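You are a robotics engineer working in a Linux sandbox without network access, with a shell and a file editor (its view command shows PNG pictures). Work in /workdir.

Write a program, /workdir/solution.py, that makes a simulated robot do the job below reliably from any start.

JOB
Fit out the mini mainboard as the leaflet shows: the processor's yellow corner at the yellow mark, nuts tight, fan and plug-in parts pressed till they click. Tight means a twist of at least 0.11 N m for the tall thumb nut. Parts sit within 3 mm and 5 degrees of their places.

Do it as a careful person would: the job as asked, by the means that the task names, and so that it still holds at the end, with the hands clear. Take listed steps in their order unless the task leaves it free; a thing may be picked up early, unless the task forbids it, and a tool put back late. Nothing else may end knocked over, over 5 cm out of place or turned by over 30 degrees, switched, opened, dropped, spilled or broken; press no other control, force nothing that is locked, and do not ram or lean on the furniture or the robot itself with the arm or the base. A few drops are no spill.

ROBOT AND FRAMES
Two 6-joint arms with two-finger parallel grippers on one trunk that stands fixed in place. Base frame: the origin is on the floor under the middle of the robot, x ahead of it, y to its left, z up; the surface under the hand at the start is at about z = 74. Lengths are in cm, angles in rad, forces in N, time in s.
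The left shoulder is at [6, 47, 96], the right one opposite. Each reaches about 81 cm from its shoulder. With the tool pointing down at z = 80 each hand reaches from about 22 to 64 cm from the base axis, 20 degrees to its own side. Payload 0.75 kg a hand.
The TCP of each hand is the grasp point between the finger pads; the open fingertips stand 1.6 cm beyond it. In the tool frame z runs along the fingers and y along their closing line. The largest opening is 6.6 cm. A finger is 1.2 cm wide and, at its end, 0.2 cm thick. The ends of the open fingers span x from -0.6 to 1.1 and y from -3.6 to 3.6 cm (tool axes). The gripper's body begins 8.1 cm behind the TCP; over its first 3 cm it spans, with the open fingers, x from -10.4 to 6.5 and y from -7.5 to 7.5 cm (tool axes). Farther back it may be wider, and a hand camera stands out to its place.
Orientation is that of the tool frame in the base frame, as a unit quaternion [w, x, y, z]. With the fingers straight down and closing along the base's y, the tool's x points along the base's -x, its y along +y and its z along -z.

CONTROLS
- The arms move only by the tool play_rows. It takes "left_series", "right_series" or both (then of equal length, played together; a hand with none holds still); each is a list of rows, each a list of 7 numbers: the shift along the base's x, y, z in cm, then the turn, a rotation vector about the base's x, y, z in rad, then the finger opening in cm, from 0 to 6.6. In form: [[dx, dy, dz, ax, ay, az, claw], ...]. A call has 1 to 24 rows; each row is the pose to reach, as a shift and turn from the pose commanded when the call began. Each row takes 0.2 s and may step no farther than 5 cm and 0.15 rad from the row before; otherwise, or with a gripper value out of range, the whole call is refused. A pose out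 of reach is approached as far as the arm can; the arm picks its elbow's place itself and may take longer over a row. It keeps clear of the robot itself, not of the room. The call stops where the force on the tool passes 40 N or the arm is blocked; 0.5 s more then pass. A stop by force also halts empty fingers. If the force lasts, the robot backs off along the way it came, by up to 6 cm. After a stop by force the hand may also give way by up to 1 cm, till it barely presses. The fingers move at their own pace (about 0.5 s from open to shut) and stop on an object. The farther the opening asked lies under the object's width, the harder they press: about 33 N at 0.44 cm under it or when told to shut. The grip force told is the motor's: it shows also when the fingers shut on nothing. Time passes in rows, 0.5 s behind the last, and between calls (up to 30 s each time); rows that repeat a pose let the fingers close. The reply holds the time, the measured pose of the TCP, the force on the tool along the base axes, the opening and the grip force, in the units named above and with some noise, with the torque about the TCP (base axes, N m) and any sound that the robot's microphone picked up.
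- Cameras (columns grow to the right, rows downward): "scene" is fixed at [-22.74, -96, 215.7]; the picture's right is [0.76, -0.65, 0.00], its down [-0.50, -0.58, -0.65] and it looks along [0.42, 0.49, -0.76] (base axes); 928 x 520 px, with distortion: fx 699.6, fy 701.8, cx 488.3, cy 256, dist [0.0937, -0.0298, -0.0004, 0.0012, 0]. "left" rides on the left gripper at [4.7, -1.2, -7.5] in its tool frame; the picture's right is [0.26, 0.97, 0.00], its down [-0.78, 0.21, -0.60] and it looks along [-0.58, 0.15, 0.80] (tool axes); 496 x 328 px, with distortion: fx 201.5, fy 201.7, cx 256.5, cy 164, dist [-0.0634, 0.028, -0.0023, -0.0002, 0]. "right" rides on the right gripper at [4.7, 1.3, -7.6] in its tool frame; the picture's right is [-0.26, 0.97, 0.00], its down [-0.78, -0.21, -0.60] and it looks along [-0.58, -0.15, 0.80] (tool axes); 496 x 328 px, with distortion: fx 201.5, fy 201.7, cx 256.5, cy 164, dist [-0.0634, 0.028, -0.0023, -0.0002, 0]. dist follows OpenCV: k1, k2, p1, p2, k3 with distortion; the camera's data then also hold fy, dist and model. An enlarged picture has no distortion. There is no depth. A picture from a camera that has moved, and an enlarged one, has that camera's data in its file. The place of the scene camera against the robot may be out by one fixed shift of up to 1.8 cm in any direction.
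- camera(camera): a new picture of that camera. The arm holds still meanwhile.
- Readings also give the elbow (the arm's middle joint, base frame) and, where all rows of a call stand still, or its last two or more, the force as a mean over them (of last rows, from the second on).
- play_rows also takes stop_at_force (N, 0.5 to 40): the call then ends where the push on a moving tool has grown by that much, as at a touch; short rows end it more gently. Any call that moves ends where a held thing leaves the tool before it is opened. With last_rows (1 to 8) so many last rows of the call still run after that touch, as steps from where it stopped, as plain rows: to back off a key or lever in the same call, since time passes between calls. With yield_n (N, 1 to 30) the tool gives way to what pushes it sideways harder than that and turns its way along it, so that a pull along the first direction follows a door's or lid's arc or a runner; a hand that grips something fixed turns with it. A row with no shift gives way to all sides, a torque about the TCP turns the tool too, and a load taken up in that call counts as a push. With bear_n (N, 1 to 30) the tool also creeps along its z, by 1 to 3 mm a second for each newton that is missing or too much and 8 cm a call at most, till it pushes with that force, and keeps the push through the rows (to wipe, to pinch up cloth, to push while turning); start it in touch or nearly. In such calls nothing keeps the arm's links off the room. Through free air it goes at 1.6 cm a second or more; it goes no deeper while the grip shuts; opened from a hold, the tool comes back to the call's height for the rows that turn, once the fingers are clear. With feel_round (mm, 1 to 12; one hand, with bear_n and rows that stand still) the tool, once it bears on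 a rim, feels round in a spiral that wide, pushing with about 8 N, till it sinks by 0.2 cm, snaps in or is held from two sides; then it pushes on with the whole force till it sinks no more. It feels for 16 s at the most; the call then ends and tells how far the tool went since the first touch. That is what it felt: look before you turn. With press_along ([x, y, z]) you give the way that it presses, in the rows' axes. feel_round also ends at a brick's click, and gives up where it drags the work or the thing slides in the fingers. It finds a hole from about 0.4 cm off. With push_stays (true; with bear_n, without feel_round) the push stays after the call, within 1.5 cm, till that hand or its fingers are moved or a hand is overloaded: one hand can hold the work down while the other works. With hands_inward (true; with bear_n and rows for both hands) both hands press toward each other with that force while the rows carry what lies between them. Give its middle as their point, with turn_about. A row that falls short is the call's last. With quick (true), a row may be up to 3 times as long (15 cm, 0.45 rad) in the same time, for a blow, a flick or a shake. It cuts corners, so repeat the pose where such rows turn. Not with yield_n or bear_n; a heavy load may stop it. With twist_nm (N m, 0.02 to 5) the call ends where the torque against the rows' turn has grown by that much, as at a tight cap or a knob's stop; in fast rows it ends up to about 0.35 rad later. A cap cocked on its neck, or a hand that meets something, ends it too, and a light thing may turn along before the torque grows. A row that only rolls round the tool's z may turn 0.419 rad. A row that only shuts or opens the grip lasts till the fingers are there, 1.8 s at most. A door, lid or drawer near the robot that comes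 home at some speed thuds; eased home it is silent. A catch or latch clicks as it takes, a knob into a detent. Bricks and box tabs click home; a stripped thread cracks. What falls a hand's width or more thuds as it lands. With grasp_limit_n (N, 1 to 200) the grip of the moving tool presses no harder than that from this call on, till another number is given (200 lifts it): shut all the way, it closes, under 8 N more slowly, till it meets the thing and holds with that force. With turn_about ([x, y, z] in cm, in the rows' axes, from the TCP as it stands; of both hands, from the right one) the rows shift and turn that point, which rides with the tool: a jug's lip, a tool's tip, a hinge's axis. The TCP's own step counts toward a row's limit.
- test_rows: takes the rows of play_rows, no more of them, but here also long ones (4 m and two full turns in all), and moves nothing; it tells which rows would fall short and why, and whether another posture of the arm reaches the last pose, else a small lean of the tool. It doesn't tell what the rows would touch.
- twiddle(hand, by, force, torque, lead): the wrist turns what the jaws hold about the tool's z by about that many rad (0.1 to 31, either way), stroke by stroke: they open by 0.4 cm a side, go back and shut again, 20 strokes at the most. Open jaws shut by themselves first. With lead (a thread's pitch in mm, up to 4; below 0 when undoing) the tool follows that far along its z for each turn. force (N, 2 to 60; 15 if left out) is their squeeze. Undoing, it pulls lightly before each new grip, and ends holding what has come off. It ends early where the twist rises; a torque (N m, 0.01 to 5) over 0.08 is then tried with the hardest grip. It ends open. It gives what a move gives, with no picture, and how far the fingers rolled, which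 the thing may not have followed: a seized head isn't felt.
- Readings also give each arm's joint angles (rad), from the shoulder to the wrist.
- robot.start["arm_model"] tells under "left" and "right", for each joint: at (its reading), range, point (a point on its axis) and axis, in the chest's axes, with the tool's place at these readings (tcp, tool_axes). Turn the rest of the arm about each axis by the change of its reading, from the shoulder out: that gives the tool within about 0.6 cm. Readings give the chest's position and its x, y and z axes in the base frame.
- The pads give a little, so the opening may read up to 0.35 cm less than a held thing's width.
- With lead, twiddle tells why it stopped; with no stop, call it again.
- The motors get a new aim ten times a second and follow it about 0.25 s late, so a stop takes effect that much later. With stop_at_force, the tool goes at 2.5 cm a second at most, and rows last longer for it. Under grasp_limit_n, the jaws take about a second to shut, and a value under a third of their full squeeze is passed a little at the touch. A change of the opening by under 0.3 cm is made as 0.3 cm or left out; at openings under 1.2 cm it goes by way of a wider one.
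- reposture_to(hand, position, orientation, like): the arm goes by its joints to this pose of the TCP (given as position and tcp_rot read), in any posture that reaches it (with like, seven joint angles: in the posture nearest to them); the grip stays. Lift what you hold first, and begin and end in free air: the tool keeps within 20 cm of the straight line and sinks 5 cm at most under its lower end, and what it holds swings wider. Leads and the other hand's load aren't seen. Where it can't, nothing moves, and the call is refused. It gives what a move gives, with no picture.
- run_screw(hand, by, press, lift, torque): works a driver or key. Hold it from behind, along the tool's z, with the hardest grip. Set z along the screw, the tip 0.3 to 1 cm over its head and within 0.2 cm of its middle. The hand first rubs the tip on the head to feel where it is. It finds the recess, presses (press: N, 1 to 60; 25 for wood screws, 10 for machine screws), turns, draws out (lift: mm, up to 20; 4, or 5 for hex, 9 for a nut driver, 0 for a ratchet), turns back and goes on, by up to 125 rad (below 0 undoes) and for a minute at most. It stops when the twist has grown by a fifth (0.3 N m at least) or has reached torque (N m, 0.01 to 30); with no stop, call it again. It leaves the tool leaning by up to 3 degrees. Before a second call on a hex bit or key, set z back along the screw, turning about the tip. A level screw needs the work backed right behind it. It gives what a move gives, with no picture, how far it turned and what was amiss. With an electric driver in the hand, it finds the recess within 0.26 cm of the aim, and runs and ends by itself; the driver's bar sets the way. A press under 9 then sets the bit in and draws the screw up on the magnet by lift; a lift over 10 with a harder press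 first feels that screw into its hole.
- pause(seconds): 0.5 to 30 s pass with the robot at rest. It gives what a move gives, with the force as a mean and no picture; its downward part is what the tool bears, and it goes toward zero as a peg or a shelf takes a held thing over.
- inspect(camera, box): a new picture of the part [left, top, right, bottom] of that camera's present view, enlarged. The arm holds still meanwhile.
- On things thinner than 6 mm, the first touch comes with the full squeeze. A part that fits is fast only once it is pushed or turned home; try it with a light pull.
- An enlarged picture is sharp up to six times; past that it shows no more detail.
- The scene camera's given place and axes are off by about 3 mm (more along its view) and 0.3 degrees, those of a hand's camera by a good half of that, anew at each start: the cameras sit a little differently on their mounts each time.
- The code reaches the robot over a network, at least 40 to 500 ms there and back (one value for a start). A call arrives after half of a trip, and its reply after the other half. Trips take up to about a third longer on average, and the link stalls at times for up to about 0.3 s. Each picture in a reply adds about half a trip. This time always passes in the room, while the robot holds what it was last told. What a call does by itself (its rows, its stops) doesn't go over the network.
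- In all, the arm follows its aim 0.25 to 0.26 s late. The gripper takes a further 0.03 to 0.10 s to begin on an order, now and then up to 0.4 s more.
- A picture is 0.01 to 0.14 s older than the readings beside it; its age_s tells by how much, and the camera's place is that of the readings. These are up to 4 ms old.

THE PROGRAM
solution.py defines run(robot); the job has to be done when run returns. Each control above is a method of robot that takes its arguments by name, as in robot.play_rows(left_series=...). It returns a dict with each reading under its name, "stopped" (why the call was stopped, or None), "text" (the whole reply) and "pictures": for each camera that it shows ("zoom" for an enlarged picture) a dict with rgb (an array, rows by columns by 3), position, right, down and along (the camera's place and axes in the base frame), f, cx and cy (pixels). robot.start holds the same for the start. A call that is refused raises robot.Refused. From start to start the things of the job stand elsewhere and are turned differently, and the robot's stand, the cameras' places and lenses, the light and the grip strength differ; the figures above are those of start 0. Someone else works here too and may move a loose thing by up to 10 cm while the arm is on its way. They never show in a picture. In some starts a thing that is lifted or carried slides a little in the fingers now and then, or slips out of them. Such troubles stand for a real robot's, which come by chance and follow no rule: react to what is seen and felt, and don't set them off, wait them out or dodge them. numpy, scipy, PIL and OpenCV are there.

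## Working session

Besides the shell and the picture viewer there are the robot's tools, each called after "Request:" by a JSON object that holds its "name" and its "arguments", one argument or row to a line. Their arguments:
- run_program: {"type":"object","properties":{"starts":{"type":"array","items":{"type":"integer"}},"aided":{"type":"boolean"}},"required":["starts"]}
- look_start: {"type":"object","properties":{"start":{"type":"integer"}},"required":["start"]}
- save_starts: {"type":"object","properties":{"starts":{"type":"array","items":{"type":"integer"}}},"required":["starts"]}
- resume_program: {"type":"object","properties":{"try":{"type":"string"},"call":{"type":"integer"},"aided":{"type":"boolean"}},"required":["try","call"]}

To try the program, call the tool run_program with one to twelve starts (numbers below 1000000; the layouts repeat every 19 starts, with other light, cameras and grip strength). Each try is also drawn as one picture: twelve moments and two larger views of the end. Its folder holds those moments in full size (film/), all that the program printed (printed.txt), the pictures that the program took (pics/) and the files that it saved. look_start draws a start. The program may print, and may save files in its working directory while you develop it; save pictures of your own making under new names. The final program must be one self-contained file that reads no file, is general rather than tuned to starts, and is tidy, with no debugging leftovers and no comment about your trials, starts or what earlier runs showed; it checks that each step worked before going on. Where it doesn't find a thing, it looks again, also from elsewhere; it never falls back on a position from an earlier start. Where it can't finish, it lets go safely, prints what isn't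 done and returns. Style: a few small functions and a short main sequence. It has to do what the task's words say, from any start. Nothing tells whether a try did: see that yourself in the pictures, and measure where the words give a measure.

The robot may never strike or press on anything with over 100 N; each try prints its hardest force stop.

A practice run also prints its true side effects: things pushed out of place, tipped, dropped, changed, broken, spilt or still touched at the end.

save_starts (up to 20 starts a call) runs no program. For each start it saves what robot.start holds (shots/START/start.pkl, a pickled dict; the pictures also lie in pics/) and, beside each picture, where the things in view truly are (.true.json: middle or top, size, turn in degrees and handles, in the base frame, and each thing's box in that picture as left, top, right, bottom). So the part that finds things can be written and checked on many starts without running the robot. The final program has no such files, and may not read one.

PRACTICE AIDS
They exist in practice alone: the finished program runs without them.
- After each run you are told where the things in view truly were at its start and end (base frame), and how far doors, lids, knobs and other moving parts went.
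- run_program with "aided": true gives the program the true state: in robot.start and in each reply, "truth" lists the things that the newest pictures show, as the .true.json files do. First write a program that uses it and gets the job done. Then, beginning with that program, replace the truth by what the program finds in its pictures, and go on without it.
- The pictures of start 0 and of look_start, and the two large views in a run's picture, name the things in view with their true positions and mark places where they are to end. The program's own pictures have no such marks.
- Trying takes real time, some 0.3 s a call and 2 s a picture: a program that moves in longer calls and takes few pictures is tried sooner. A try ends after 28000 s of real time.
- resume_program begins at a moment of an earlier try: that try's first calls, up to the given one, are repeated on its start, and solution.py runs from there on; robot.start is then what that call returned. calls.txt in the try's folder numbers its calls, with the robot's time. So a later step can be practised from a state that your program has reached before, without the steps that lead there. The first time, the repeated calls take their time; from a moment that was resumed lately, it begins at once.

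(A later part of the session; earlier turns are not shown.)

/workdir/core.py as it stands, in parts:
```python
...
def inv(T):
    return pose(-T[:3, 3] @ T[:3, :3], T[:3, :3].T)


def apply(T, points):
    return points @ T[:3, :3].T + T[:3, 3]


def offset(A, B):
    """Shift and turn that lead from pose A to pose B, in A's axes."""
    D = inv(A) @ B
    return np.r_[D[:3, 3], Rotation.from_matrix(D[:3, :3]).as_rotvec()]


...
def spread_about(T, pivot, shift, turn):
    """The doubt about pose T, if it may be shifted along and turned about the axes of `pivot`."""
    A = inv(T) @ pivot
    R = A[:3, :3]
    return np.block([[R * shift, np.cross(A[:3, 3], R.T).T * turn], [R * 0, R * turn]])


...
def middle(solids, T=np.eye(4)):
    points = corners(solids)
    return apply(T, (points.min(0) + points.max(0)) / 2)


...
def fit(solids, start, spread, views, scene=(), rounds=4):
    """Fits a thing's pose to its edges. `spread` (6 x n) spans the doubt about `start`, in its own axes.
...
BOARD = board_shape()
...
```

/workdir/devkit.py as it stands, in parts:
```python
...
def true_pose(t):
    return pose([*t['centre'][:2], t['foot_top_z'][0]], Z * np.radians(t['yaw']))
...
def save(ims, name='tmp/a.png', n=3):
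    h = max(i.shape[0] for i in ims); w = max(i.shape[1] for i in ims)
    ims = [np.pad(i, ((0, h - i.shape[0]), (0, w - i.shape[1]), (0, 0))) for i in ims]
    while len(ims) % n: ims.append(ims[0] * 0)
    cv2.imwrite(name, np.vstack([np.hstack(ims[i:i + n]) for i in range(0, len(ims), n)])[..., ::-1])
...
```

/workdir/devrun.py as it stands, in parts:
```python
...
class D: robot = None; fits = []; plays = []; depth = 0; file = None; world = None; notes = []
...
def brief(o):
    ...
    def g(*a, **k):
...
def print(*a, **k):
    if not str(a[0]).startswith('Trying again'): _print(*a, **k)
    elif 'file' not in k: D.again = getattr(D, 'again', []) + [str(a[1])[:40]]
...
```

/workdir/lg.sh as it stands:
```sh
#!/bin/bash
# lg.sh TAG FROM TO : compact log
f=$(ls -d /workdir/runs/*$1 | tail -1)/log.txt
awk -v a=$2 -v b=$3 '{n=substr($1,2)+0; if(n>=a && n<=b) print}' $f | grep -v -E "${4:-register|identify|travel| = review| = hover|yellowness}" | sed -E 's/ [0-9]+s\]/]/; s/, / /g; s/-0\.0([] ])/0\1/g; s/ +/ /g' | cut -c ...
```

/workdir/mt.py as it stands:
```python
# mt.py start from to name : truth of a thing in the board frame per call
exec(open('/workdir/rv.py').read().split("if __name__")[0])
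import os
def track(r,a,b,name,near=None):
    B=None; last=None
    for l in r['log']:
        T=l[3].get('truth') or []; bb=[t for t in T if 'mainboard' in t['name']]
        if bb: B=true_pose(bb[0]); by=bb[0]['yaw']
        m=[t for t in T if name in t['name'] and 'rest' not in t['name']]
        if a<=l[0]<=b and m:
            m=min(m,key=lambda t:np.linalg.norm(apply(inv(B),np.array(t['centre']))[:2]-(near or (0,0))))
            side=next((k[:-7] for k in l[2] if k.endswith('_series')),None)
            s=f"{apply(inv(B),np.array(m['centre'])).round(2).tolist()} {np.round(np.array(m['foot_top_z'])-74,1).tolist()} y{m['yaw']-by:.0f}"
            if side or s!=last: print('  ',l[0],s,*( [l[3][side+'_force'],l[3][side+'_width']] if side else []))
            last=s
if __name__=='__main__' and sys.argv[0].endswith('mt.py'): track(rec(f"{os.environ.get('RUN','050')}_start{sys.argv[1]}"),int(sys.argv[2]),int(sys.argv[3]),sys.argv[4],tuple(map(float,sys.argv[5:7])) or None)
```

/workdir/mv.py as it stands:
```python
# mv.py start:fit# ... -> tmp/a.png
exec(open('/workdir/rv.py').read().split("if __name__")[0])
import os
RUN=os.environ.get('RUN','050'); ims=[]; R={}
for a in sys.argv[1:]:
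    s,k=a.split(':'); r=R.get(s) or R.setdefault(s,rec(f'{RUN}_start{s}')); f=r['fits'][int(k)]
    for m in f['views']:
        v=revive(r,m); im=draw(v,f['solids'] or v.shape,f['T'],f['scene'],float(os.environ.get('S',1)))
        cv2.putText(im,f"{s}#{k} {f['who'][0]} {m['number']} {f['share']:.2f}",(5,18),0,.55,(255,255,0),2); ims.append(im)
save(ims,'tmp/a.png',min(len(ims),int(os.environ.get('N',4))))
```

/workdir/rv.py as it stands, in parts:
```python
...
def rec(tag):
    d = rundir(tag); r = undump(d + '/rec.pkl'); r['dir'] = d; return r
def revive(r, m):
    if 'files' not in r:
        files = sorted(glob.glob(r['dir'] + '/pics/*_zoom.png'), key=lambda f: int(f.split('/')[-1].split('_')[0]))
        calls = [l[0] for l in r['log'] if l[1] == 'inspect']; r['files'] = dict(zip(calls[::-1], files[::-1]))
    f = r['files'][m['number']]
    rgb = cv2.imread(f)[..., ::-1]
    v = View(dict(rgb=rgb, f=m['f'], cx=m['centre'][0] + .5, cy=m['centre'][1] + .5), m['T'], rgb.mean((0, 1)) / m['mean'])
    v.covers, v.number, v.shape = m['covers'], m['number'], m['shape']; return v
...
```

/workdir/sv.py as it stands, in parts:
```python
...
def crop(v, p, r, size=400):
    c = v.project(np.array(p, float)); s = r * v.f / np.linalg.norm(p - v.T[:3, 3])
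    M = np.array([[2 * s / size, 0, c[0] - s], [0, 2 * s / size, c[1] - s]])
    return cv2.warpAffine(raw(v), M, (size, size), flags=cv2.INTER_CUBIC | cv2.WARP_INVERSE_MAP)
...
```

```bash
cd /workdir; export RUN=055; ./lg.sh 055_start86 872 926 "register|travel|= |identify" | cut -c1-150 | head -48; D=.12 JUMP=4 python3 - <<'EOF'
import sys; sys.argv=['x']
exec(open('/workdir/mt.py').read().split("if __name__=='__main__' and")[0])
r=rec('055_start86'); last=None
for l in r['log'][884:912]:
    T=l[3].get('truth') or []; bb=[t for t in T if 'mainboard' in t['name']]
    if bb: B=true_pose(bb[0])
    s=[(apply(inv(B),np.array(t['centre'])).round(1).tolist(),t['tilt']) for t in T if 'nut' in t['name'] and t['centre'][2]>76.5]
    if s!=last: print(l[0],s)
    last=s
EOF
```

```text
[875] settle right <44.45 -29.97 76.49 y-14 t17> 0.090 -> [0.064 0.009 0.03]
[876] grip right 0 -> 1.84 32.2
[877] put right False -> (True <40.43 -12.58 77.37 y-33 t0>)
[877] insert right nut <40.43 -12.58 77.37 y-33 t0>
[881] line_up right <1.55 4.95 2.72 y60 t0> 2.340 True
[886] fit#350 fit_about nut [884 885] share 0.90 moved [0 0.07 -0.05] [-0.6 2.7 0.2]
[887] settle right <39.38 -12.05 81.62 y-34 t53> 0.150 -> [-0.078 0.098 0.023]
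[894] peck right <40.35 -12.44 76.68 y-33 t0> 0.070 -> [-0.108 0.076 0.893]
[894] sunk_in right <1.55 4.95 2.72 y60 t0>
[899] settle right <39.38 -12.08 81.62 y-34 t53> 0.150 -> [-0.078 0.013 -0.05]
[902] peck right <40.36 -12.45 76.68 y-33 t0> 0.095 -> [-0.053 -0.106 0.837]
[902] sunk_in right <1.55 4.95 2.72 y60 t0>
[904] push [0 0 -2.0] moved [0 0 -0.01] [4.88 -1.81 3.51] slant 0.0 read [1.3 1.4 2.7] 
[905] grip right 2.74 -> 2.74 0.3
[906] let_go right 2 -> nut
[906] inspect right nut 0.400
[910] fit#355 inspect nut [908 909] share 0.05 moved [0.03 -0.13 0.04] [-0.4 1.4 0]
[910] misplacement () <40.34 -12.47 76.66 y-93 t0> <40.36 -12.56 77.09 y-93 t1> -> (0.092 0.462)
[910] !! inspect Setback the nut doesn't sit on its seat
[910] withdraw 
[911] push [0.0 0.0 0.0] moved [0.0 -0.03 0.03] read [-0.7 0.5 -0.1] 
[912] grip left 7.24 -> 6.61 0.0
[913] push [0.0 0.0 0.0] moved [0.03 -0.09 0.07] read [-0.2 0.2 -0.1] 
[914] grip right 3.64 -> 3.64 0.0
[919] fetch nut
[919] hover nut
[921] grip right 4.97 -> 4.93 0.1
[921] review right nut
[922] fit#357 fit_about nut [922] share 0.49 moved [-0.53 -0.02 -0.13] [8.4 1.0 0.2]
[922] fit#358 fit_about nut [922] share 0.44 moved [0.01 0.14 -0.02] [-7.9 3.3 -0.1]
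[922] fit#359 fit_about nut [922] share 0.56 moved [-0.42 0.28 -0.41] [-6.9 0.5 -0.1]
[922] fit#360 fit_about nut [922] share 0.33 moved [0.0 0.52 -0.09] [-6.5 -12.3 -0.2]
[922] fit#361 fit_about nut [922] share 0.00 moved [1.02 -0.65 0.1] [25.8 -0.2 0.4]
[923] fit#362 fit_loose nut [922 923] share 0.40 moved [0.02 -0.03 -0.4] [11.8 24.2 2.9]
[923] fit#363 fit_loose nut [922 923] share 0.40 moved [0.43 0.51 0.01] [-0.1 -0.1 0]
[924] fit#364 fit_loose nut [922 924] share 0.41 moved [0.06 -0.01 -0.02] [3.0 3.5 -2.8]
[924] fit#365 fit_loose nut [922 924] share 0.38 moved [-0.07 -0.04 0.0] [0.2 0.0 0.0]
[924] !! review Setback the nut isn't where it was seen
[924] withdraw 
[925] push [0.0 0.0 0.0] moved [-0.16 0.06 -0.18] read [-1.8 1.4 -0.6] 
[925] grip left 7.51 -> 6.61 0.0
[926] push [0.0 0.0 0.0] moved [-0.04 -0.06 0.03] read [-0.1 -0.9 -0.7] 
885 [([1.4, 4.4, 7.0], 1), ([-6.1, 4.9, 4.4], 0)]
886 [([1.3, 4.5, 7.0], 1), ([-6.1, 4.9, 4.4], 0)]
887 [([1.4, 4.5, 6.5], 2), ([-6.1, 4.9, 4.4], 0)]
888 [([1.5, 4.5, 6.5], 2), ([-6.1, 4.9, 4.4], 0)]
889 [([1.4, 4.6, 6.6], 2), ([-6.1, 4.9, 4.4], 0)]
892 [([1.5, 4.6, 6.6], 2), ([-6.1, 4.9, 4.4], 0)]
894 [([1.3, 4.5, 5.7], 1), ([-6.1, 4.9, 4.4], 0)]
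895 [([1.2, 4.6, 5.6], 2), ([-6.1, 4.9, 4.4], 0)]
897 [([1.4, 4.6, 6.7], 2), ([-6.1, 4.9, 4.4], 0)]
898 [([1.5, 4.5, 7.3], 2), ([-6.1, 4.9, 4.4], 0)]
899 [([1.5, 4.5, 6.4], 2), ([-6.1, 4.9, 4.4], 0)]
900 [([1.6, 4.5, 6.4], 2), ([-6.1, 4.9, 4.4], 0)]
901 [([1.5, 4.6, 6.5], 2), ([-6.1, 4.9, 4.4], 0)]
902 [([1.5, 4.6, 5.6], 2), ([-6.1, 4.9, 4.4], 0)]
903 [([1.4, 4.7, 5.6], 2), ([-6.1, 4.9, 4.4], 0)]
905 [([1.3, 3.6, 5.0], 44), ([-6.1, 4.9, 4.4], 0)]
906 [([1.3, 3.7, 4.8], 47), ([-6.1, 4.9, 4.4], 0)]
```

```bash
cd /workdir; export RUN=055; ./lg.sh 055_start86 877 887 "NOTHING" | cut -c1-150; N=4 python3 mv.py 86:350 86:348; python3 - <<'EOF'
import sys; sys.argv=['x']
exec(open('/workdir/mt.py').read().split("if __name__=='__main__' and")[0])
r=rec('055_start86')
print([(t['name'],t['centre'],t['yaw'],t['foot_top_z']) for t in r['log'][885][3]['truth'] if 'board' in t['name'] or ('nut' in t['name'] and t['centre'][2]>76.5)])
f=r['fits'][350]; print(middle(f['solids'],f['T'])); print([brief(T) if 0 else T[:3,3].round(2) for s,T in f['scene'][:6]])
EOF
```

```text
[877] = fetch right
[877] put right False -> (True <40.43 -12.58 77.37 y-33 t0>)
[877] insert right nut <40.43 -12.58 77.37 y-33 t0>
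[878] travel right <39.55 -11.98 87.37 y-33 t51> -> None
[879] travel left <26.63 6.68 94.83 y120 t34> -> None
[880] fit#345 register board [880] share 0.70 moved [0.1 0.06 0.05] [0.2 -0.1 0.2]
[881] fit#346 register board [881] share 0.87 moved [-0.19 0.07 -0.06] [-0.5 0.1 -0.3]
[881] line_up right <1.55 4.95 2.72 y60 t0> 2.340 True
[883] fit#347 register board [883] share 0.72 moved [0.0 0.01 0] [0 0.0 0]
[886] fit#348 register board [886 884] share 0.95 moved [0.0 0.01 -0.01] [-0.1 -0.1 0]
[886] fit#349 register board [883 885] share 0.70 moved [0.0 0 0.01] [0.0 -0.1 0.0]
[886] fit#350 fit_about nut [884 885] share 0.90 moved [0 0.07 -0.05] [-0.6 2.7 0.2]
[887] settle right <39.38 -12.05 81.62 y-34 t53> 0.150 -> [-0.078 0.098 0.023]
[('green mainboard', [35.3, -11.1, 76.0], -94.0, [74.0, 78.0]), ('tall thumb nut', [39.7, -12.7, 81.0], 174.0, [79.3, 82.7]), ('tall thumb nut', [40.6, -5.4, 78.4], -87.0, [76.8, 80.1])]
[ 40.08 -12.29  80.55]
[array([ 35.48, -10.63,  73.99]), array([ 20.75, -13.  ,  74.  ]), array([ 20.75, -13.  ,  74.  ]), array([ 50.34, -11.71,  74.  ]), array([ 35.48, -10.63,  73.99]), array([36.81, -8.49, 75.47])]
```

View /workdir/tmp/a.png

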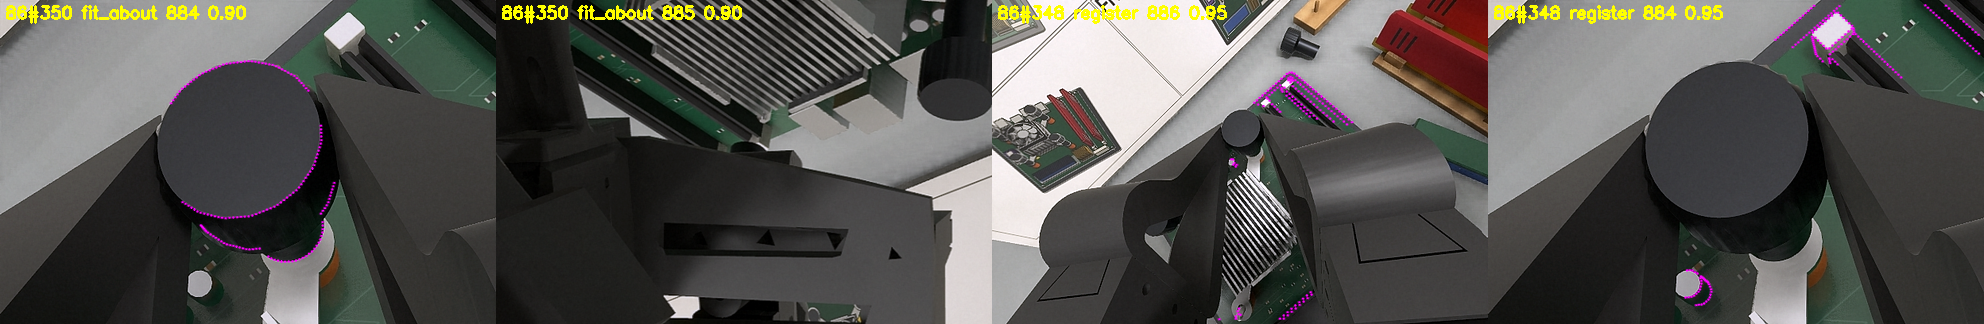

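```bash
cd /workdir; cat rv.py | head -20; cat > t70.py <<'EOF'
import sys; sys.argv=['x']
exec(open('/workdir/mt.py').read().split("if __name__=='__main__' and")[0])
r=rec('055_start86'); f=r['fits'][348]; g=r['fits'][350]
views=[revive(r,m) for m in f['views']]; cam=views[0].T; N=middle(g['solids'],g['T'])
print('rel',apply(inv(f['T']),N).round(2),'true [1.4,4.4,7.0]')
for sh in (.12,.25,.5,1):
    T,s=fit(BOARD,f['T'],spread_about(f['T'],cam,sh,sh/25),views,f['scene'],6); print(sh,round(s,2),apply(inv(T),N).round(2),np.degrees(offset(f['T'],T)[3:]).round(1))
v=[revive(r,m) for m in g['views']][:1]
for sh in (.2,.5):
    T,s=fit(g['solids'],g['T'],np.array([sh,sh,sh,.05,.05,.01]),v,g['scene'],6); print(round(s,2),apply(inv(f['T']),middle(g['solids'],T)).round(2), np.linalg.norm(N-cam[:3,3]), apply(inv(f['T']),cam[:3,3]))
EOF
python3 t70.py
```

```text
exec(open('/workdir/core.py').read()); exec(open('/workdir/devkit.py').read())
import glob, json, sys
def rundir(tag): return glob.glob(f'/workdir/runs/*{tag}')[-1] if '/' not in tag else tag
def rec(tag):
    d = rundir(tag); r = undump(d + '/rec.pkl'); r['dir'] = d; return r
def revive(r, m):
    if 'files' not in r:
        files = sorted(glob.glob(r['dir'] + '/pics/*_zoom.png'), key=lambda f: int(f.split('/')[-1].split('_')[0]))
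        calls = [l[0] for l in r['log'] if l[1] == 'inspect']; r['files'] = dict(zip(calls[::-1], files[::-1]))
    f = r['files'][m['number']]
    rgb = cv2.imread(f)[..., ::-1]
    v = View(dict(rgb=rgb, f=m['f'], cx=m['centre'][0] + .5, cy=m['centre'][1] + .5), m['T'], rgb.mean((0, 1)) / m['mean'])
    v.covers, v.number, v.shape = m['covers'], m['number'], m['shape']; return v
def show(r, ks, name='tmp/a.png', s=1.5, n=2, T=None):
    ims = []
    for k in ks:
        f = r['fits'][k]
        for m in f['views']:
            v = revive(r, m); im = draw(v, f['solids'] or v.shape, f['T'] if T is None else T, f['scene'], s)
            cv2.putText(im, f"#{k} {f['who'][0]} {f['kind']} {m['number']} {f['share']:.2f}", (5, 18), 0, .6, (255, 255, 0), 2); ims.append(im)
rel [1.42 4.65 6.59] true [1.4,4.4,7.0]
0.12 0.95 [1.43 4.64 6.59] [-0.  -0.1 -0. ]
0.25 0.96 [1.44 4.64 6.59] [-0.1 -0.1 -0. ]
0.5 0.96 [1.44 4.63 6.59] [-0.1 -0.2 -0.1]
1 0.96 [1.44 4.63 6.59] [-0.1 -0.2 -0.1]
0.9 [1.42 4.65 6.58] 11.103798051064945 [ 0.61  0.68 16.93]
0.9 [1.42 4.65 6.58] 11.103798051064945 [ 0.61  0.68 16.93]
```

```bash
cd /workdir; cat sf.py | head -40; cat > t71.py <<'EOF'
import sys; sys.argv=['x']
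exec(open('/workdir/mt.py').read().split("if __name__=='__main__' and")[0])
ims=[]
for s in (82,85):
    r=rec(f'055_start{s}'); fs=[f for f in r['fits'] if f['kind']=='nut' and f['who'][0] in('inspect','fit_about') and f['share']>.6 and len(f['views'])==2]
    for f in fs[3::7][:2]:
        for m in f['views']:
            v=revive(r,m); ims.append(np.clip(crop(v,middle(f['solids'],f['T']),2.4,420).astype(float)*1.9,0,255).astype('uint8'))
save(ims,'tmp/a.png',4)
EOF
sed -i '2a exec(open("/workdir/sv.py").read().split("import glob")[1])' t71.py; python3 t71.py
```

```text
exec(open('/workdir/rv.py').read().split("if __name__")[0])
exec('def shape_fit'+open('/workdir/dv.py').read().split('def shape_fit')[1].replace("around(T)","around(i,T)").replace("around=lambda T:()","around=lambda i,T:()").split('def colours_of')[0])
def gather(tags,kind,who=('fetch','identify','fit_held','inspect'),least=.5,most=30):
    views,Ts,sc=[],[],[]; seen=set()
    for tag in tags:
        r=rec(tag)
        for f in r['fits']:
            if f['kind']==kind and f['who'][0] in who and f['share']>least:
                for m in f['views']:
                    if (tag,m['number']) in seen or m['f']/np.linalg.norm(m['T'][:3,3]-f['T'][:3,3])<25: continue
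                    seen.add((tag,m['number'])); views.append(revive(r,m)); Ts.append(f['T']); sc.append(f['scene'])
    k=np.random.default_rng(0).permutation(len(views))[:most]
    return [views[i] for i in k],[Ts[i] for i in k],[sc[i] for i in k]
```

View /workdir/tmp/a.png

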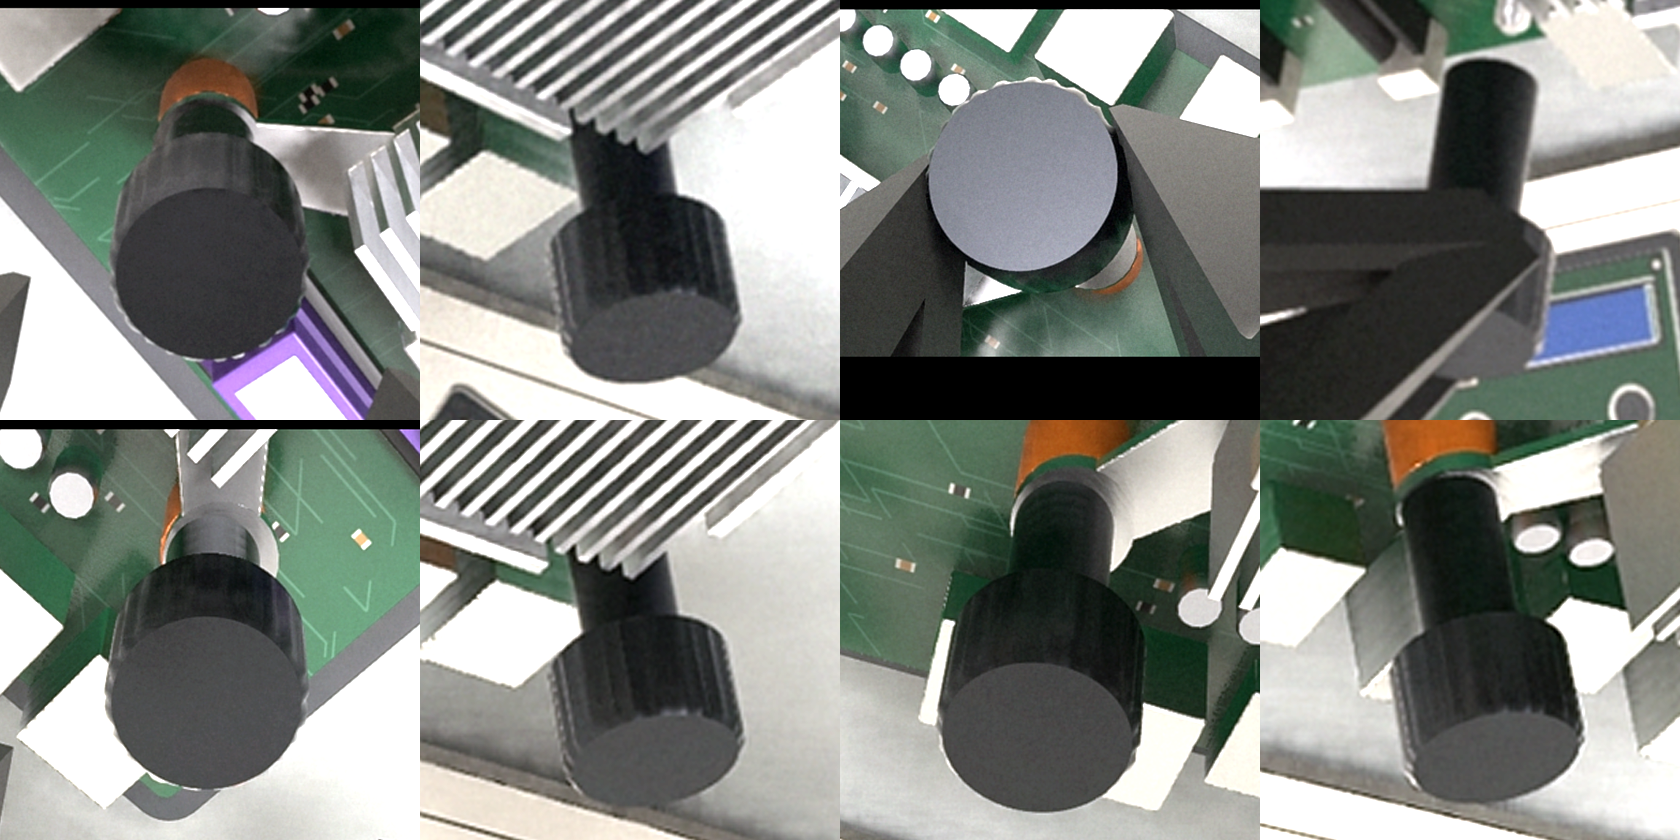

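```bash
cd /workdir; wc -c src/*; cat src/1_geometry.py src/2_vision.py src/3_shapes.py
```

```text
 4307 src/1_geometry.py
10677 src/2_vision.py
 5999 src/3_shapes.py
 8359 src/4_hand.py
11979 src/5_find.py
 5334 src/6_calibrate.py
 4210 src/7_world.py
11249 src/8_plan.py
 9453 src/9_moves.py
10899 src/9b_seat.py
 3406 src/9c_main.py
85872 total
"""Fits out the mini mainboard: finds the parts with the hand cameras, seats them in the leaflet's order and checks each."""
from collections import namedtuple

import cv2
import numpy as np
from scipy.optimize import least_squares
from scipy.spatial import ConvexHull
from scipy.spatial.transform import Rotation

X, Y, Z = np.eye(3)
CHANCE = np.random.default_rng(0)


class Setback(Exception):
    """A step went wrong, and may be tried again after a new look."""


def unit(v):
    return v / (np.linalg.norm(v, axis=-1, keepdims=True) + 1e-12)


def pose(at=(0, 0, 0), turn=(0, 0, 0)):
    T = np.eye(4)
    T[:3, 3] = at
    T[:3, :3] = turn if np.ndim(turn) == 2 else Rotation.from_rotvec(turn).as_matrix()
    return T


def inv(T):
    return pose(-T[:3, 3] @ T[:3, :3], T[:3, :3].T)


def apply(T, points):
    return points @ T[:3, :3].T + T[:3, 3]


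def offset(A, B):
    """Shift and turn that lead from pose A to pose B, in A's axes."""
    D = inv(A) @ B
    return np.r_[D[:3, 3], Rotation.from_matrix(D[:3, :3]).as_rotvec()]


def nudged(T, d):
    return T @ pose(d[:3], d[3:6])


def shifted(T, by):
    return pose(by) @ T


def angle(A, B):
    """The angle between orientations, one or many."""
    return np.arccos(np.clip(((A[..., :3, :3] * B[..., :3, :3]).sum((-1, -2)) - 1) / 2, -1, 1))


def levelled(T, height):
    return pose([*T[:2, 3], height], Z * np.arctan2(T[1, 0], T[0, 0]))


def spin(axis, by):
    K, by = np.cross(np.eye(3), axis), np.asarray(by)[..., None, None]
    return np.eye(3) + np.sin(by) * K + (1 - np.cos(by)) * (K @ K)


def turns(count, fold=1):
    return np.array([pose(turn=Z * 2 * np.pi / fold * k / count) for k in range(count)])


def spread_about(T, pivot, shift, turn):
    """The doubt about pose T, if it may be shifted along and turned about the axes of `pivot`."""
    A = inv(T) @ pivot
    R = A[:3, :3]
    return np.block([[R * shift, np.cross(A[:3, 3], R.T).T * turn], [R * 0, R * turn]])


def corners(solids, T=np.eye(4)):
    return apply(T, np.vstack([solid.corners for solid in solids]))


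def middle(solids, T=np.eye(4)):
    points = corners(solids)
    return apply(T, (points.min(0) + points.max(0)) / 2)


def cloud(solids, grow=0.):
    """Points all through the box that holds a thing."""
    points = corners(solids)
    return grid(*np.linspace(points.min(0) - grow, points.max(0) + grow, 7).T).reshape(-1, 3)


def around(point, reach):
    return point + reach * np.array([X, Y, -X, -Y])


def grid(*axes):
    return np.stack(np.meshgrid(*axes, indexing='ij'), -1)


class Solid:
    """A convex body. Its colour is relative to the bench; None marks one that only hides things."""

    def __init__(self, corners, colour=None, sides=None):
        self.corners = np.array(corners, float)
        self.colour, self.sides = colour, sides
        hull = ConvexHull(self.corners)
        self.planes = np.unique(hull.equations.round(6), axis=0)
        edges = [(*np.delete(tri, k), i, j) for i, tri in enumerate(hull.simplices)
                 for k, j in enumerate(hull.neighbors[i])
                 if j > i and hull.equations[i, :3] @ hull.equations[j, :3] < 0.9999]
        a, b, i, j = np.array(edges).T
        self.ends = np.sort([a, b], axis=0).T
        self.faces = np.stack([hull.equations[i, :3], hull.equations[j, :3]], 1)
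        self.middle = self.corners.mean(0)
        self.radius = np.linalg.norm(self.corners - self.middle, axis=1).max()


def prism(outline, z0, z1, *colours):
    return Solid([(x, y, z) for z in (z0, z1) for x, y in outline], *colours)


def box(x, y, half_x, half_y, z0, z1, *colours, cut=0):
    corner = [(half_x, half_y - cut), (half_x - cut, half_y)][:2 if cut else 1]
    return prism([(x + i * a, y + j * b) for a, b in corner for i in (-1, 1) for j in (-1, 1)], z0, z1, *colours)


def drum(x, y, radius, z0, z1, *colours, n=20):
    a = np.arange(n) * 2 * np.pi / n
    r = radius * 2 / (1 + np.cos(np.pi / n))
    return prism(np.c_[x + r * np.cos(a), y + r * np.sin(a)], z0, z1, *colours)


def rim(x, y, half_x, half_y, wall, z0, z1, *colours):
    return [box(x + s * (half_x + wall / 2), y, wall / 2, half_y + wall, z0, z1, *colours) for s in (-1, 1)] + \
           [box(x, y + s * (half_y + wall / 2), half_x + wall, wall / 2, z0, z1, *colours) for s in (-1, 1)]


class View:
    """An undistorted picture with the pose of its camera."""

    def __init__(self, picture, T, white=(150, 150, 150)):
        self.rgb = picture['rgb'].astype(np.float32) / np.float32(white)
        self.glare = picture['rgb'].min(2) > 238
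        self.f, self.centre = picture['f'], np.array([picture['cx'], picture['cy']]) - 0.5
        self.size = np.array(self.rgb.shape[1::-1])
        self.T, self.place, self.covers = T, tuple(np.rint(T[:3, 3])), []

    def project(self, points):
        p = apply(inv(self.T), points)
        return p[..., :2] / np.maximum(p[..., 2:], 0.01) * self.f + self.centre

    def rays(self, pixels):
        return unit(np.c_[(pixels - self.centre) / self.f, np.ones(len(pixels))]) @ self.T[:3, :3].T

    def inside(self, pixels, margin=0):
        return ((pixels >= margin) & (pixels <= self.size - 1 - margin)).all(-1)

    def shows(self, points):
        return self.inside(self.project(points), 2)

    def sharpness(self, points):
        """Pixels per cm at each point, and none where it is out of view or behind a finger."""
        pixels, distance = self.project(points), np.linalg.norm(points - self.T[:3, 3], axis=1)
        shown = self.inside(pixels, 8)
        return self.f / distance * (shown & (trace(self, pixels, self.covers)[0] > distance) if shown.any() else shown)

    def colours(self, pixels):
        return cv2.remap(self.rgb, pixels.astype(np.float32), None, cv2.INTER_LINEAR, borderMode=cv2.BORDER_REPLICATE)


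def trace(view, pixels, scene):
    """Distance, expected colour (nan if unknown) and surface normal along the pixels' rays."""
    rays = view.rays(pixels)
    far = np.full(len(rays), np.inf)
    colour, normal = np.full((len(rays), 3), np.nan), np.zeros((len(rays), 3))
    for solids, T in scene:
        eye, ways = apply(inv(T), view.T[:3, 3]), rays @ T[:3, :3]
        for solid in solids:
            to = solid.middle - eye
            near = np.flatnonzero((ways @ to) ** 2 > to @ to - solid.radius ** 2)
            if not len(near):
                continue
            slope = ways[near] @ solid.planes[:, :3].T
            t = -(solid.planes[:, :3] @ eye + solid.planes[:, 3]) / (slope + 1e-12)
            entry = np.where(slope < 0, t, -np.inf)
            face, first = entry.argmax(1), entry.max(1)
            hit = (first > 0) & (first < np.where(slope < 0, np.inf, t).min(1)) & (first < far[near])
            near, faces = near[hit], solid.planes[face[hit], :3] @ T[:3, :3].T
            far[near], normal[near] = first[hit], faces
            colour[near] = shade(solid, faces)
    return far, colour, normal


def shade(solid, normals):
    if solid.colour is None:
        return np.nan
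    top = np.clip(normals[:, 2:], 0, 1)
    side = 0.7 * np.array(solid.colour) if solid.sides is None else np.array(solid.sides)
    return np.where(top > 0.95, solid.colour, top * solid.colour + (1 - top) * side)


def outline(view, solids, T, scene):
    """Points on the visible edges of a thing, their normals in the picture and the colours on both sides."""
    eye = apply(inv(T), view.T[:3, 3])
    rows = []
    for k, solid in enumerate(solids):
        a, b = solid.corners[solid.ends.T]
        facing = np.einsum('eij,ej->ei', solid.faces, eye - a) > 0
        sharp = (solid.faces[:, 0] * solid.faces[:, 1]).sum(1) < 0.6
        shown = np.flatnonzero((facing[:, 0] != facing[:, 1]) | facing.all(1) & sharp)
        step = 4 * np.linalg.norm(eye - solid.middle) / view.f
        count = np.ceil(np.linalg.norm(b - a, axis=1)[shown] / step).astype(int)
        edge = np.repeat(shown, count)
        part = np.concatenate([(np.arange(n) + 0.5) / n for n in count] + [[]])[:, None]
        rows.append(np.c_[a[edge] + part * (b - a)[edge], unit(b - a)[edge], edge * 0 + k, solid.ends[edge], part])
    rows = np.vstack(rows)
    rows = rows[view.inside(view.project(apply(T, rows[:, :3])), 4)]
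    points = apply(T, rows[:, :3])
    pixels = view.project(points)
    along = unit(view.project(apply(T, rows[:, :3] + 0.01 * rows[:, 3:6])) - pixels)
    across = along[:, ::-1] * (1, -1)
    probes = pixels + np.array([-0.1, 0.1, -1.5, 1.5])[:, None, None] * across
    far, colour, normal = trace(view, probes.reshape(-1, 2), [(solids, T), *scene, *view.covers])
    far, colour, normal = far.reshape(4, -1), colour.reshape(4, -1, 3), normal.reshape(4, -1, 3)
    depth = np.linalg.norm(points - view.T[:3, 3], axis=1)
    seen = np.abs(far[:2] - depth).min(0) < 0.03
    seen &= far[:2].min(0) > depth - 0.03
    clean = (np.abs(colour[:2] - colour[2:]).max((0, 2)) < 0.08)
    keep = seen & clean & (np.linalg.norm(colour[3] - colour[2], axis=1) > 0.1)
    return rows[keep], pixels[keep], across[keep], colour[2][keep], colour[3][keep]


def edge_scores(view, pixels, across, before, after, reach):
    """How well the picture matches each expected colour step, at shifts of -reach..reach pixels."""
    shifts = np.arange(-reach - 3, reach + 3.1, 0.5)
    lines = pixels[:, None] + shifts[:, None] * across[:, None]
    aside = across[:, None, ::-1] * (1, -1)
    line = sum(view.colours(lines + s * aside) for s in (-1.2, 0, 1.2)) / 3
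    step = (after - before)[:, None]
    size = np.linalg.norm(step, axis=2)
    slope = ((line[:, 8:-4] - line[:, 4:-8]) * step).sum(2) / size
    miss = mismatch(line[:, 1:-11], before[:, None], .9) + mismatch(line[:, 11:-1], after[:, None], .9)
    strength = np.maximum(slope, 0) / (0.3 * size + 0.05)
    return strength / (1 + strength) * 2 / (1 + miss) * view.inside(lines[:, 6:-6], 2), slope


def mismatch(seen, expected, shadow=.55):
    """Squared colour distance that forgives brightness more than hue, and darkness as far as `shadow` says."""
    d = np.log((seen + 0.15) / (expected + 0.15))
    light = d.mean(-1)
    return (light / np.where(light < 0, shadow, .55)) ** 2 + (((d - light[..., None]) / 0.35) ** 2).sum(-1)


def motion(view, T, points, across):
    """Pixels across each edge per unit of the thing's own shift and turn."""
    here = view.project(apply(T, points))
    return np.stack([((view.project(apply(nudged(T, d), points)) - here) * across).sum(1)
                     for d in np.eye(6) * 1e-4], 1) * 1e4


def peaks(score, slope, reach):
    """Sub-pixel places of the edges along each line, with their scores."""
    left, mid, right = slope[:, :-2], slope[:, 1:-1], slope[:, 2:]
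    top = (mid > left) & (mid >= right)
    place = np.arange(-reach + 0.5, reach, 0.5) + 0.25 * (right - left) / np.where(top, 2 * mid - left - right, 1)
    return np.where(top, place, 0), np.where(top, score[:, 1:-1], 0)


def scale(view, T, rows):
    """Pixels per cm at the edge points."""
    return view.f / np.linalg.norm(apply(T, rows[:, :3]) - view.T[:3, 3], axis=1)


def reliance(view, T, rows, across):
    """Weights of edge points. Those on one side of one solid share their error, so they share one vote."""
    group = rows[:, 6].astype(int) * 4 + np.rint(np.arctan2(*across.T) * 4 / np.pi).astype(int) % 4
    return 2 / (np.bincount(group)[group] + 12) / (.4 ** 2 + (.012 * scale(view, T, rows)) ** 2)


def fit(solids, start, spread, views, scene=(), rounds=4):
    """Fits a thing's pose to its edges. `spread` (6 x n) spans the doubt about `start`, in its own axes.

    Gives the pose and the share of its edges that were found."""
    spread = np.diag(spread) if np.ndim(spread) == 1 else spread
    n = spread.shape[1]
    state, share = np.zeros(n), 0
    for turn in range(rounds):
        T = nudged(start, spread @ state)
        edges = [(view, *outline(view, solids or view.shape, T, scene)) for view in views]
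        edges = [e for e in edges if len(e[1])]
        if sum(len(e[1]) for e in edges) < 12:
            return T, 0
        J = np.vstack([motion(view, T, rows[:, :3], across) for view, rows, _, across, *_ in edges]) @ spread
        trust = np.concatenate([reliance(view, T, rows, across) for view, rows, _, across, *_ in edges])
        slack = np.concatenate([np.maximum(.02 * scale(view, T, rows), 1) for view, rows, *_ in edges])[:, None]
        width = 0.35 ** turn
        reach = int(np.clip(3 * width * np.percentile(np.linalg.norm(J, axis=1), 80), 2 + 2 * slack.max(), 60))
        score, slope = map(np.vstack, zip(*[edge_scores(e[0], *e[2:], reach) for e in edges]))
        move = search(score, J, trust, state, width, reach) if turn < rounds - 1 else np.zeros(n)
        place, worth = peaks(score, slope, reach)
        for tolerance in (3, 2, 1.5, 1.5, 1.2, 1.2):
            miss = place - (J @ move)[:, None]
            weight = worth / (1 + (miss / tolerance / slack) ** 2) ** 2
            chosen = np.arange(len(J)), weight.argmax(1)
            weight, miss = weight[chosen] * trust, miss[chosen]
            move += np.linalg.solve(J.T @ (J * weight[:, None]) + np.eye(n), J.T @ (weight * miss) - state - move)
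        state = state + move
        share = np.average((np.abs(miss) < 1.5 * slack[:, 0]) & (worth[chosen] > 0.25), weights=trust)
    return nudged(start, spread @ state), share


def best(tries):
    return max(tries, key=lambda attempt: attempt[1])


def fit_about(solids, start, spread, views, scene, shifts):
    """Fits a thing from where it is thought to be and, if that finds too few of its edges, from shifted places too."""
    first = fit(solids, start, spread, views, scene, 5)
    others = [fit(solids, shifted(start, by), spread, views, scene, 5) for by in shifts if first[1] < .7]
    return best([first, *(other for other in others if other[1] > first[1] + .05)])


def search(score, J, trust, state, width, reach):
    """The move that lays most edge points on matching steps, by ever narrower random sampling."""
    chance = np.random.default_rng(0)
    some = chance.choice(len(J), 300, p=trust / trust.sum())
    score, J = score[some], J[some]
    score = cv2.dilate(score.astype(np.float32), np.ones((1, 3)))
    moves = chance.normal(size=(1500, len(state))) * width
    moves[0] = 0
    for blur in (reach / 6, reach / 12, reach / 24, 0.3):
        soft = cv2.GaussianBlur(score, (0, 1), 2 * max(blur, 0.3), borderType=cv2.BORDER_CONSTANT)
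        columns = np.clip(np.rint((moves @ J.T + reach) * 2).astype(int), 0, score.shape[1] - 1)
        worth = soft[np.arange(len(J)), columns].mean(1)
        worth *= 1 - 0.008 * ((state + moves) ** 2).sum(1)
        elite = moves[np.argsort(-worth)[:30]]
        sharpness = J.T @ J / len(J) / max(blur, 0.5) ** 2 + np.eye(len(state)) * 4 / width ** 2
        jumps = chance.normal(size=(900, len(state))) @ np.linalg.cholesky(np.linalg.inv(sharpness)).T
        moves = np.vstack([elite, np.repeat(elite, 30, 0) + jumps])
    return elite[0]
TABLE = 74.0
GREEN, WHITE, DARK, BLACK = (.41, .6, .47), (1.42, 1.39, 1.37), (.44, .45, .46), (.2, .2, .2)
YELLOW, METAL, DULL = (1.5, 1.35, .6), (1.15, 1.13, 1.1), (.62, .62, .62)
WOOD, DARK_WOOD = ((1.2, .93, .63), (.62, .47, .33)), ((.92, .72, .5), (.6, .43, .27))
PURPLE = (.66, .5, .9), (.38, .29, .52)
CORNERS = [(-1, -1), (-1, 1), (1, 1), (1, -1)]
SOCKET = np.array([-2.2, 1.2])
STUDS = [SOCKET + 3.75 * np.array(corner) for corner in CORNERS]
SLOTS, PEGS = (5., 7.3), (-7.2, -2.4, 2.4, 7.2)


def mark(x, y, leg, z):
    return prism([(x, y), (x + leg, y), (x, y + leg)], z, z + .005, YELLOW)


def board_shape():
    z, mirror, plastic = 1.36, (.22, .37, .29), (.33, .33, .34)
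    shape = [box(0, 0, 9.29, 9.29, 0, .57, DARK, (.28, .28, .28), cut=.3), box(0, 0, 8.48, 8.48, 1.15, z, GREEN, cut=.1),
             mark(-5.3, -1.15, .92, z), box(5.9, -7.75, 1.5, .45, z, 2.43, WHITE, DULL),
             box(*SOCKET, 1.92, 1.92, z, 1.5, WHITE), box(*SOCKET, 1.745, 1.745, z, 1.505, (1.05, .88, .42)),
             *rim(*SOCKET, 1.92, 1.92, .2, z, 1.69, WHITE, (.75, .75, .75)),
             box(2.6, -6.2, 1.54, 1.54, z, 1.745, WHITE, DULL), box(-7.2, 1.2, 1.04, 1.64, z, 1.85, plastic, BLACK),
             box(-3.6, -6.2, 4.23, 1.33, z, 1.75, plastic, BLACK)]
    for x in SLOTS:
        shape += [box(x, .8, .34, 6.7, z, 2.01, (.3, .3, .3), (.13, .13, .13))]
        shape += [box(x, .8 + end, .335, .245, z, 2.24, WHITE, DULL) for end in (-6.945, 6.945)]
    for x, half, top in (-6.6, .79, 2.72), (-4.5, .74, 2.82), (-2.4, .79, 2.02), (-.21, .73, 2.82), (1.99, .58, 2.32):
        shape += [box(x, 7.65, half, .84, z, top, METAL, mirror)]
    shape += [drum(-4.39 + .8 * k, 5.79, .27, z, 2.16, METAL, mirror, n=10) for k in range(6)]
    shape += [drum(8 * i, 8 * j, .24, z, 1.54, METAL, n=10) for i, j in CORNERS]
    return shape + [drum(*stud, .2, z, 3.88, METAL, DULL, n=10) for stud in STUDS]


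def cooler_shape():
    shape = [box(0, 0, 2.7, 2.58, .46, .8, DULL, DULL), box(0, 0, 1.5, 1.5, 0, .46)]
    shape += [box(x, 0, .07, 2.58, .8, 2.79, METAL, (.55, .55, .55)) for x in np.linspace(-2.63, 2.63, 14)]
    for i, j in CORNERS:
        x, y = (i + j) / 2, (i - j) / 2
        shape += [box(2.65 * x, 2.65 * y, .09 + 1.3 * abs(y), .09 + 1.3 * abs(x), 2.4, 3.02, METAL, DULL),
                  drum(3.75 * i, 3.75 * j, .69, .46, .62, METAL, DULL),
                  drum(3.75 * i, 3.75 * j, .25, .62, .625, (.4, .4, .4), n=12),
                  prism([(i * (a + s), j * (a - s)) for a in (2, 3.45) for s in (-.34, .34)], .46, .619, METAL, DULL)]
    return shape


def finger_shape(width, grow=0, colour=(.18, .18, .18)):
    """Both fingers in the tool frame; `grow` thickens them."""
    rings = [[(i * (half + grow), y + width / 2, z + grow) for i in (-1, 1) for y in (inner - grow, outer + grow)]
             for z, half, inner, outer in FINGER_LEVELS]
    return [Solid(apply(FINGERS, np.vstack(part) * (1, side, 1)), shade, shade)
            for part, shade in ((rings[:2], colour), (rings[1:], None)) for side in (-1, 1)]


def hidden(solids, grow):
    """The same solids, a little larger, to stand for a thing whose pose isn't sure."""
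    return [Solid(s.corners + grow * np.sign(s.corners - s.middle)) for s in solids]


FINGERS, TIP = pose((.27, 0, .2), Y * .063), 1.44
FINGER_LEVELS = np.array([(TIP, .5, 0, .18), (-3.7, 1.9, .48, 2.45), (-4.5, 2.7, .72, 2.64), (-5.25, 2.75, .72, 2.64),
                          (-7.4, 1.8, .95, 2.6)])  # height, half width, inner face, outer face
GRIPPER = [box(5.25, 0, 1.3, 3, -9.2, -6.8), box(0, 0, 2.6, 7.5, -10.5, -8.1), box(-4, 0, 6.5, 5, -14, -10.5),
           box(0, 0, 3.5, 4, -24, -10.5)]
PLATFORM_EDGE, PLATFORM_TOP = 19.5, 84.5  # of the robot's own body, with the distance that the arms keep from it
BENCH = ([box(0, 0, 300, 300, -2, -.5, (1, 1, 1))], pose(Z * TABLE))
TABLE_DEPTH, TABLE_HALF = 49.2, 49.2
BOARD = board_shape()
SHAPES = {
    'processor': [box(0, 0, 1.88, 1.88, 0, .135, (.38, .63, .46)),
                  box(0, 0, 1.58, 1.58, .135, .58, (1.3, 1.28, 1.25), (.45, .6, .5), cut=.11), mark(-1.425, -1.425, 1.275, .58)],
    'heat sink': [box(0, 0, 1.3, 1.3, 0, .5, (.7, .5, .15), (.5, .38, .14))]
    + [box(x, 0, .06, 1.3, .5, 1.69, (1.15, .9, .33), (.5, .35, .1)) for x in np.linspace(-1.24, 1.24, 9)],
    'drive': [box(0, 0, 3.99, 1.09, 0, .35, (.18, .28, .23)), box(0, 0, 3.76, 1.1, .35, .7, (.1, .2, .48), (.2, .3, .55))]
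    + [box(0, y, 3.76, .06, .7, 1.2, (.38, .55, .96), (.15, .27, .55)) for y in np.linspace(-1.04, 1.04, 7)],
    'radio': [box(0, 0, .8, 1.4, 0, .62, *PURPLE), box(0, 0, .67, 1.085, .62, 1.21, *PURPLE),
              box(0, 0, .495, .795, 1.25, 1.255, (1.28,) * 3)],
    'spacer': [drum(0, 0, .615, 0, 1.2, (1.42, .87, .48), (.8, .45, .25)),
               drum(0, 0, .24, -.005, 1.205, (.48, .2, .08), (.48, .2, .08), n=12)],
    'cooler': cooler_shape(),
    'nut': [drum(0, 0, .54, 0, 2.1, (.27, .27, .29), BLACK), drum(0, 0, .985, 2.1, 3.3, (.33, .34, .38), BLACK)],
    'fan': [box(0, 0, 2.5, 2.5, 0, 1.2, (.38, .38, .39), (.25, .25, .26), cut=.25), drum(0, 0, 2.3, 1.2, 1.205),
            drum(0, 0, .85, 1.2, 1.21, (1.25, 1.25, 1.25))]
    + [drum(2.065 * i, 2.065 * j, .155, 1.2, 1.205, (.09, .09, .09), n=10) for i, j in CORNERS],
    'memory': [Solid([(i * x, j * y, z) for x, y, z in ((.34, 6.35, .68), (.34, 6.35, 3.1), (.2, 6.15, 3.3)) for i, j in CORNERS],
                     (1., .3, .35), (.52, .14, .15)), box(0, 0, .07, 6.65, 0, .68, (1., .8, .4), (.4, .34, .12))],
    'board': BOARD,
    'leaflet': [Solid([(x, y, z) for y in (-20.9, 20.9) for x, z in ((0, 0), (15.2, 26.4), (18.6, 0))], WHITE, WHITE)],
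    'memory rack': [box(0, 0, 3.24, 5.7, 0, .55, *DARK_WOOD)]
    + [box(2.1 * i, 4.45 * j, .6, .9, .55, 1.2, *DARK_WOOD) for i, j in CORNERS],
    'peg rack': [box(0, 0, 1.42, 8.83, 0, .74, *WOOD)] + [drum(0, y, .18, .74, 1.85, *WOOD, n=8) for y in PEGS],
    'stand': [box(0, 0, 2.5, 2.5, 0, .5, *WOOD), box(0, 0, 1.6, 1.6, .5, 1.39)],
}
```

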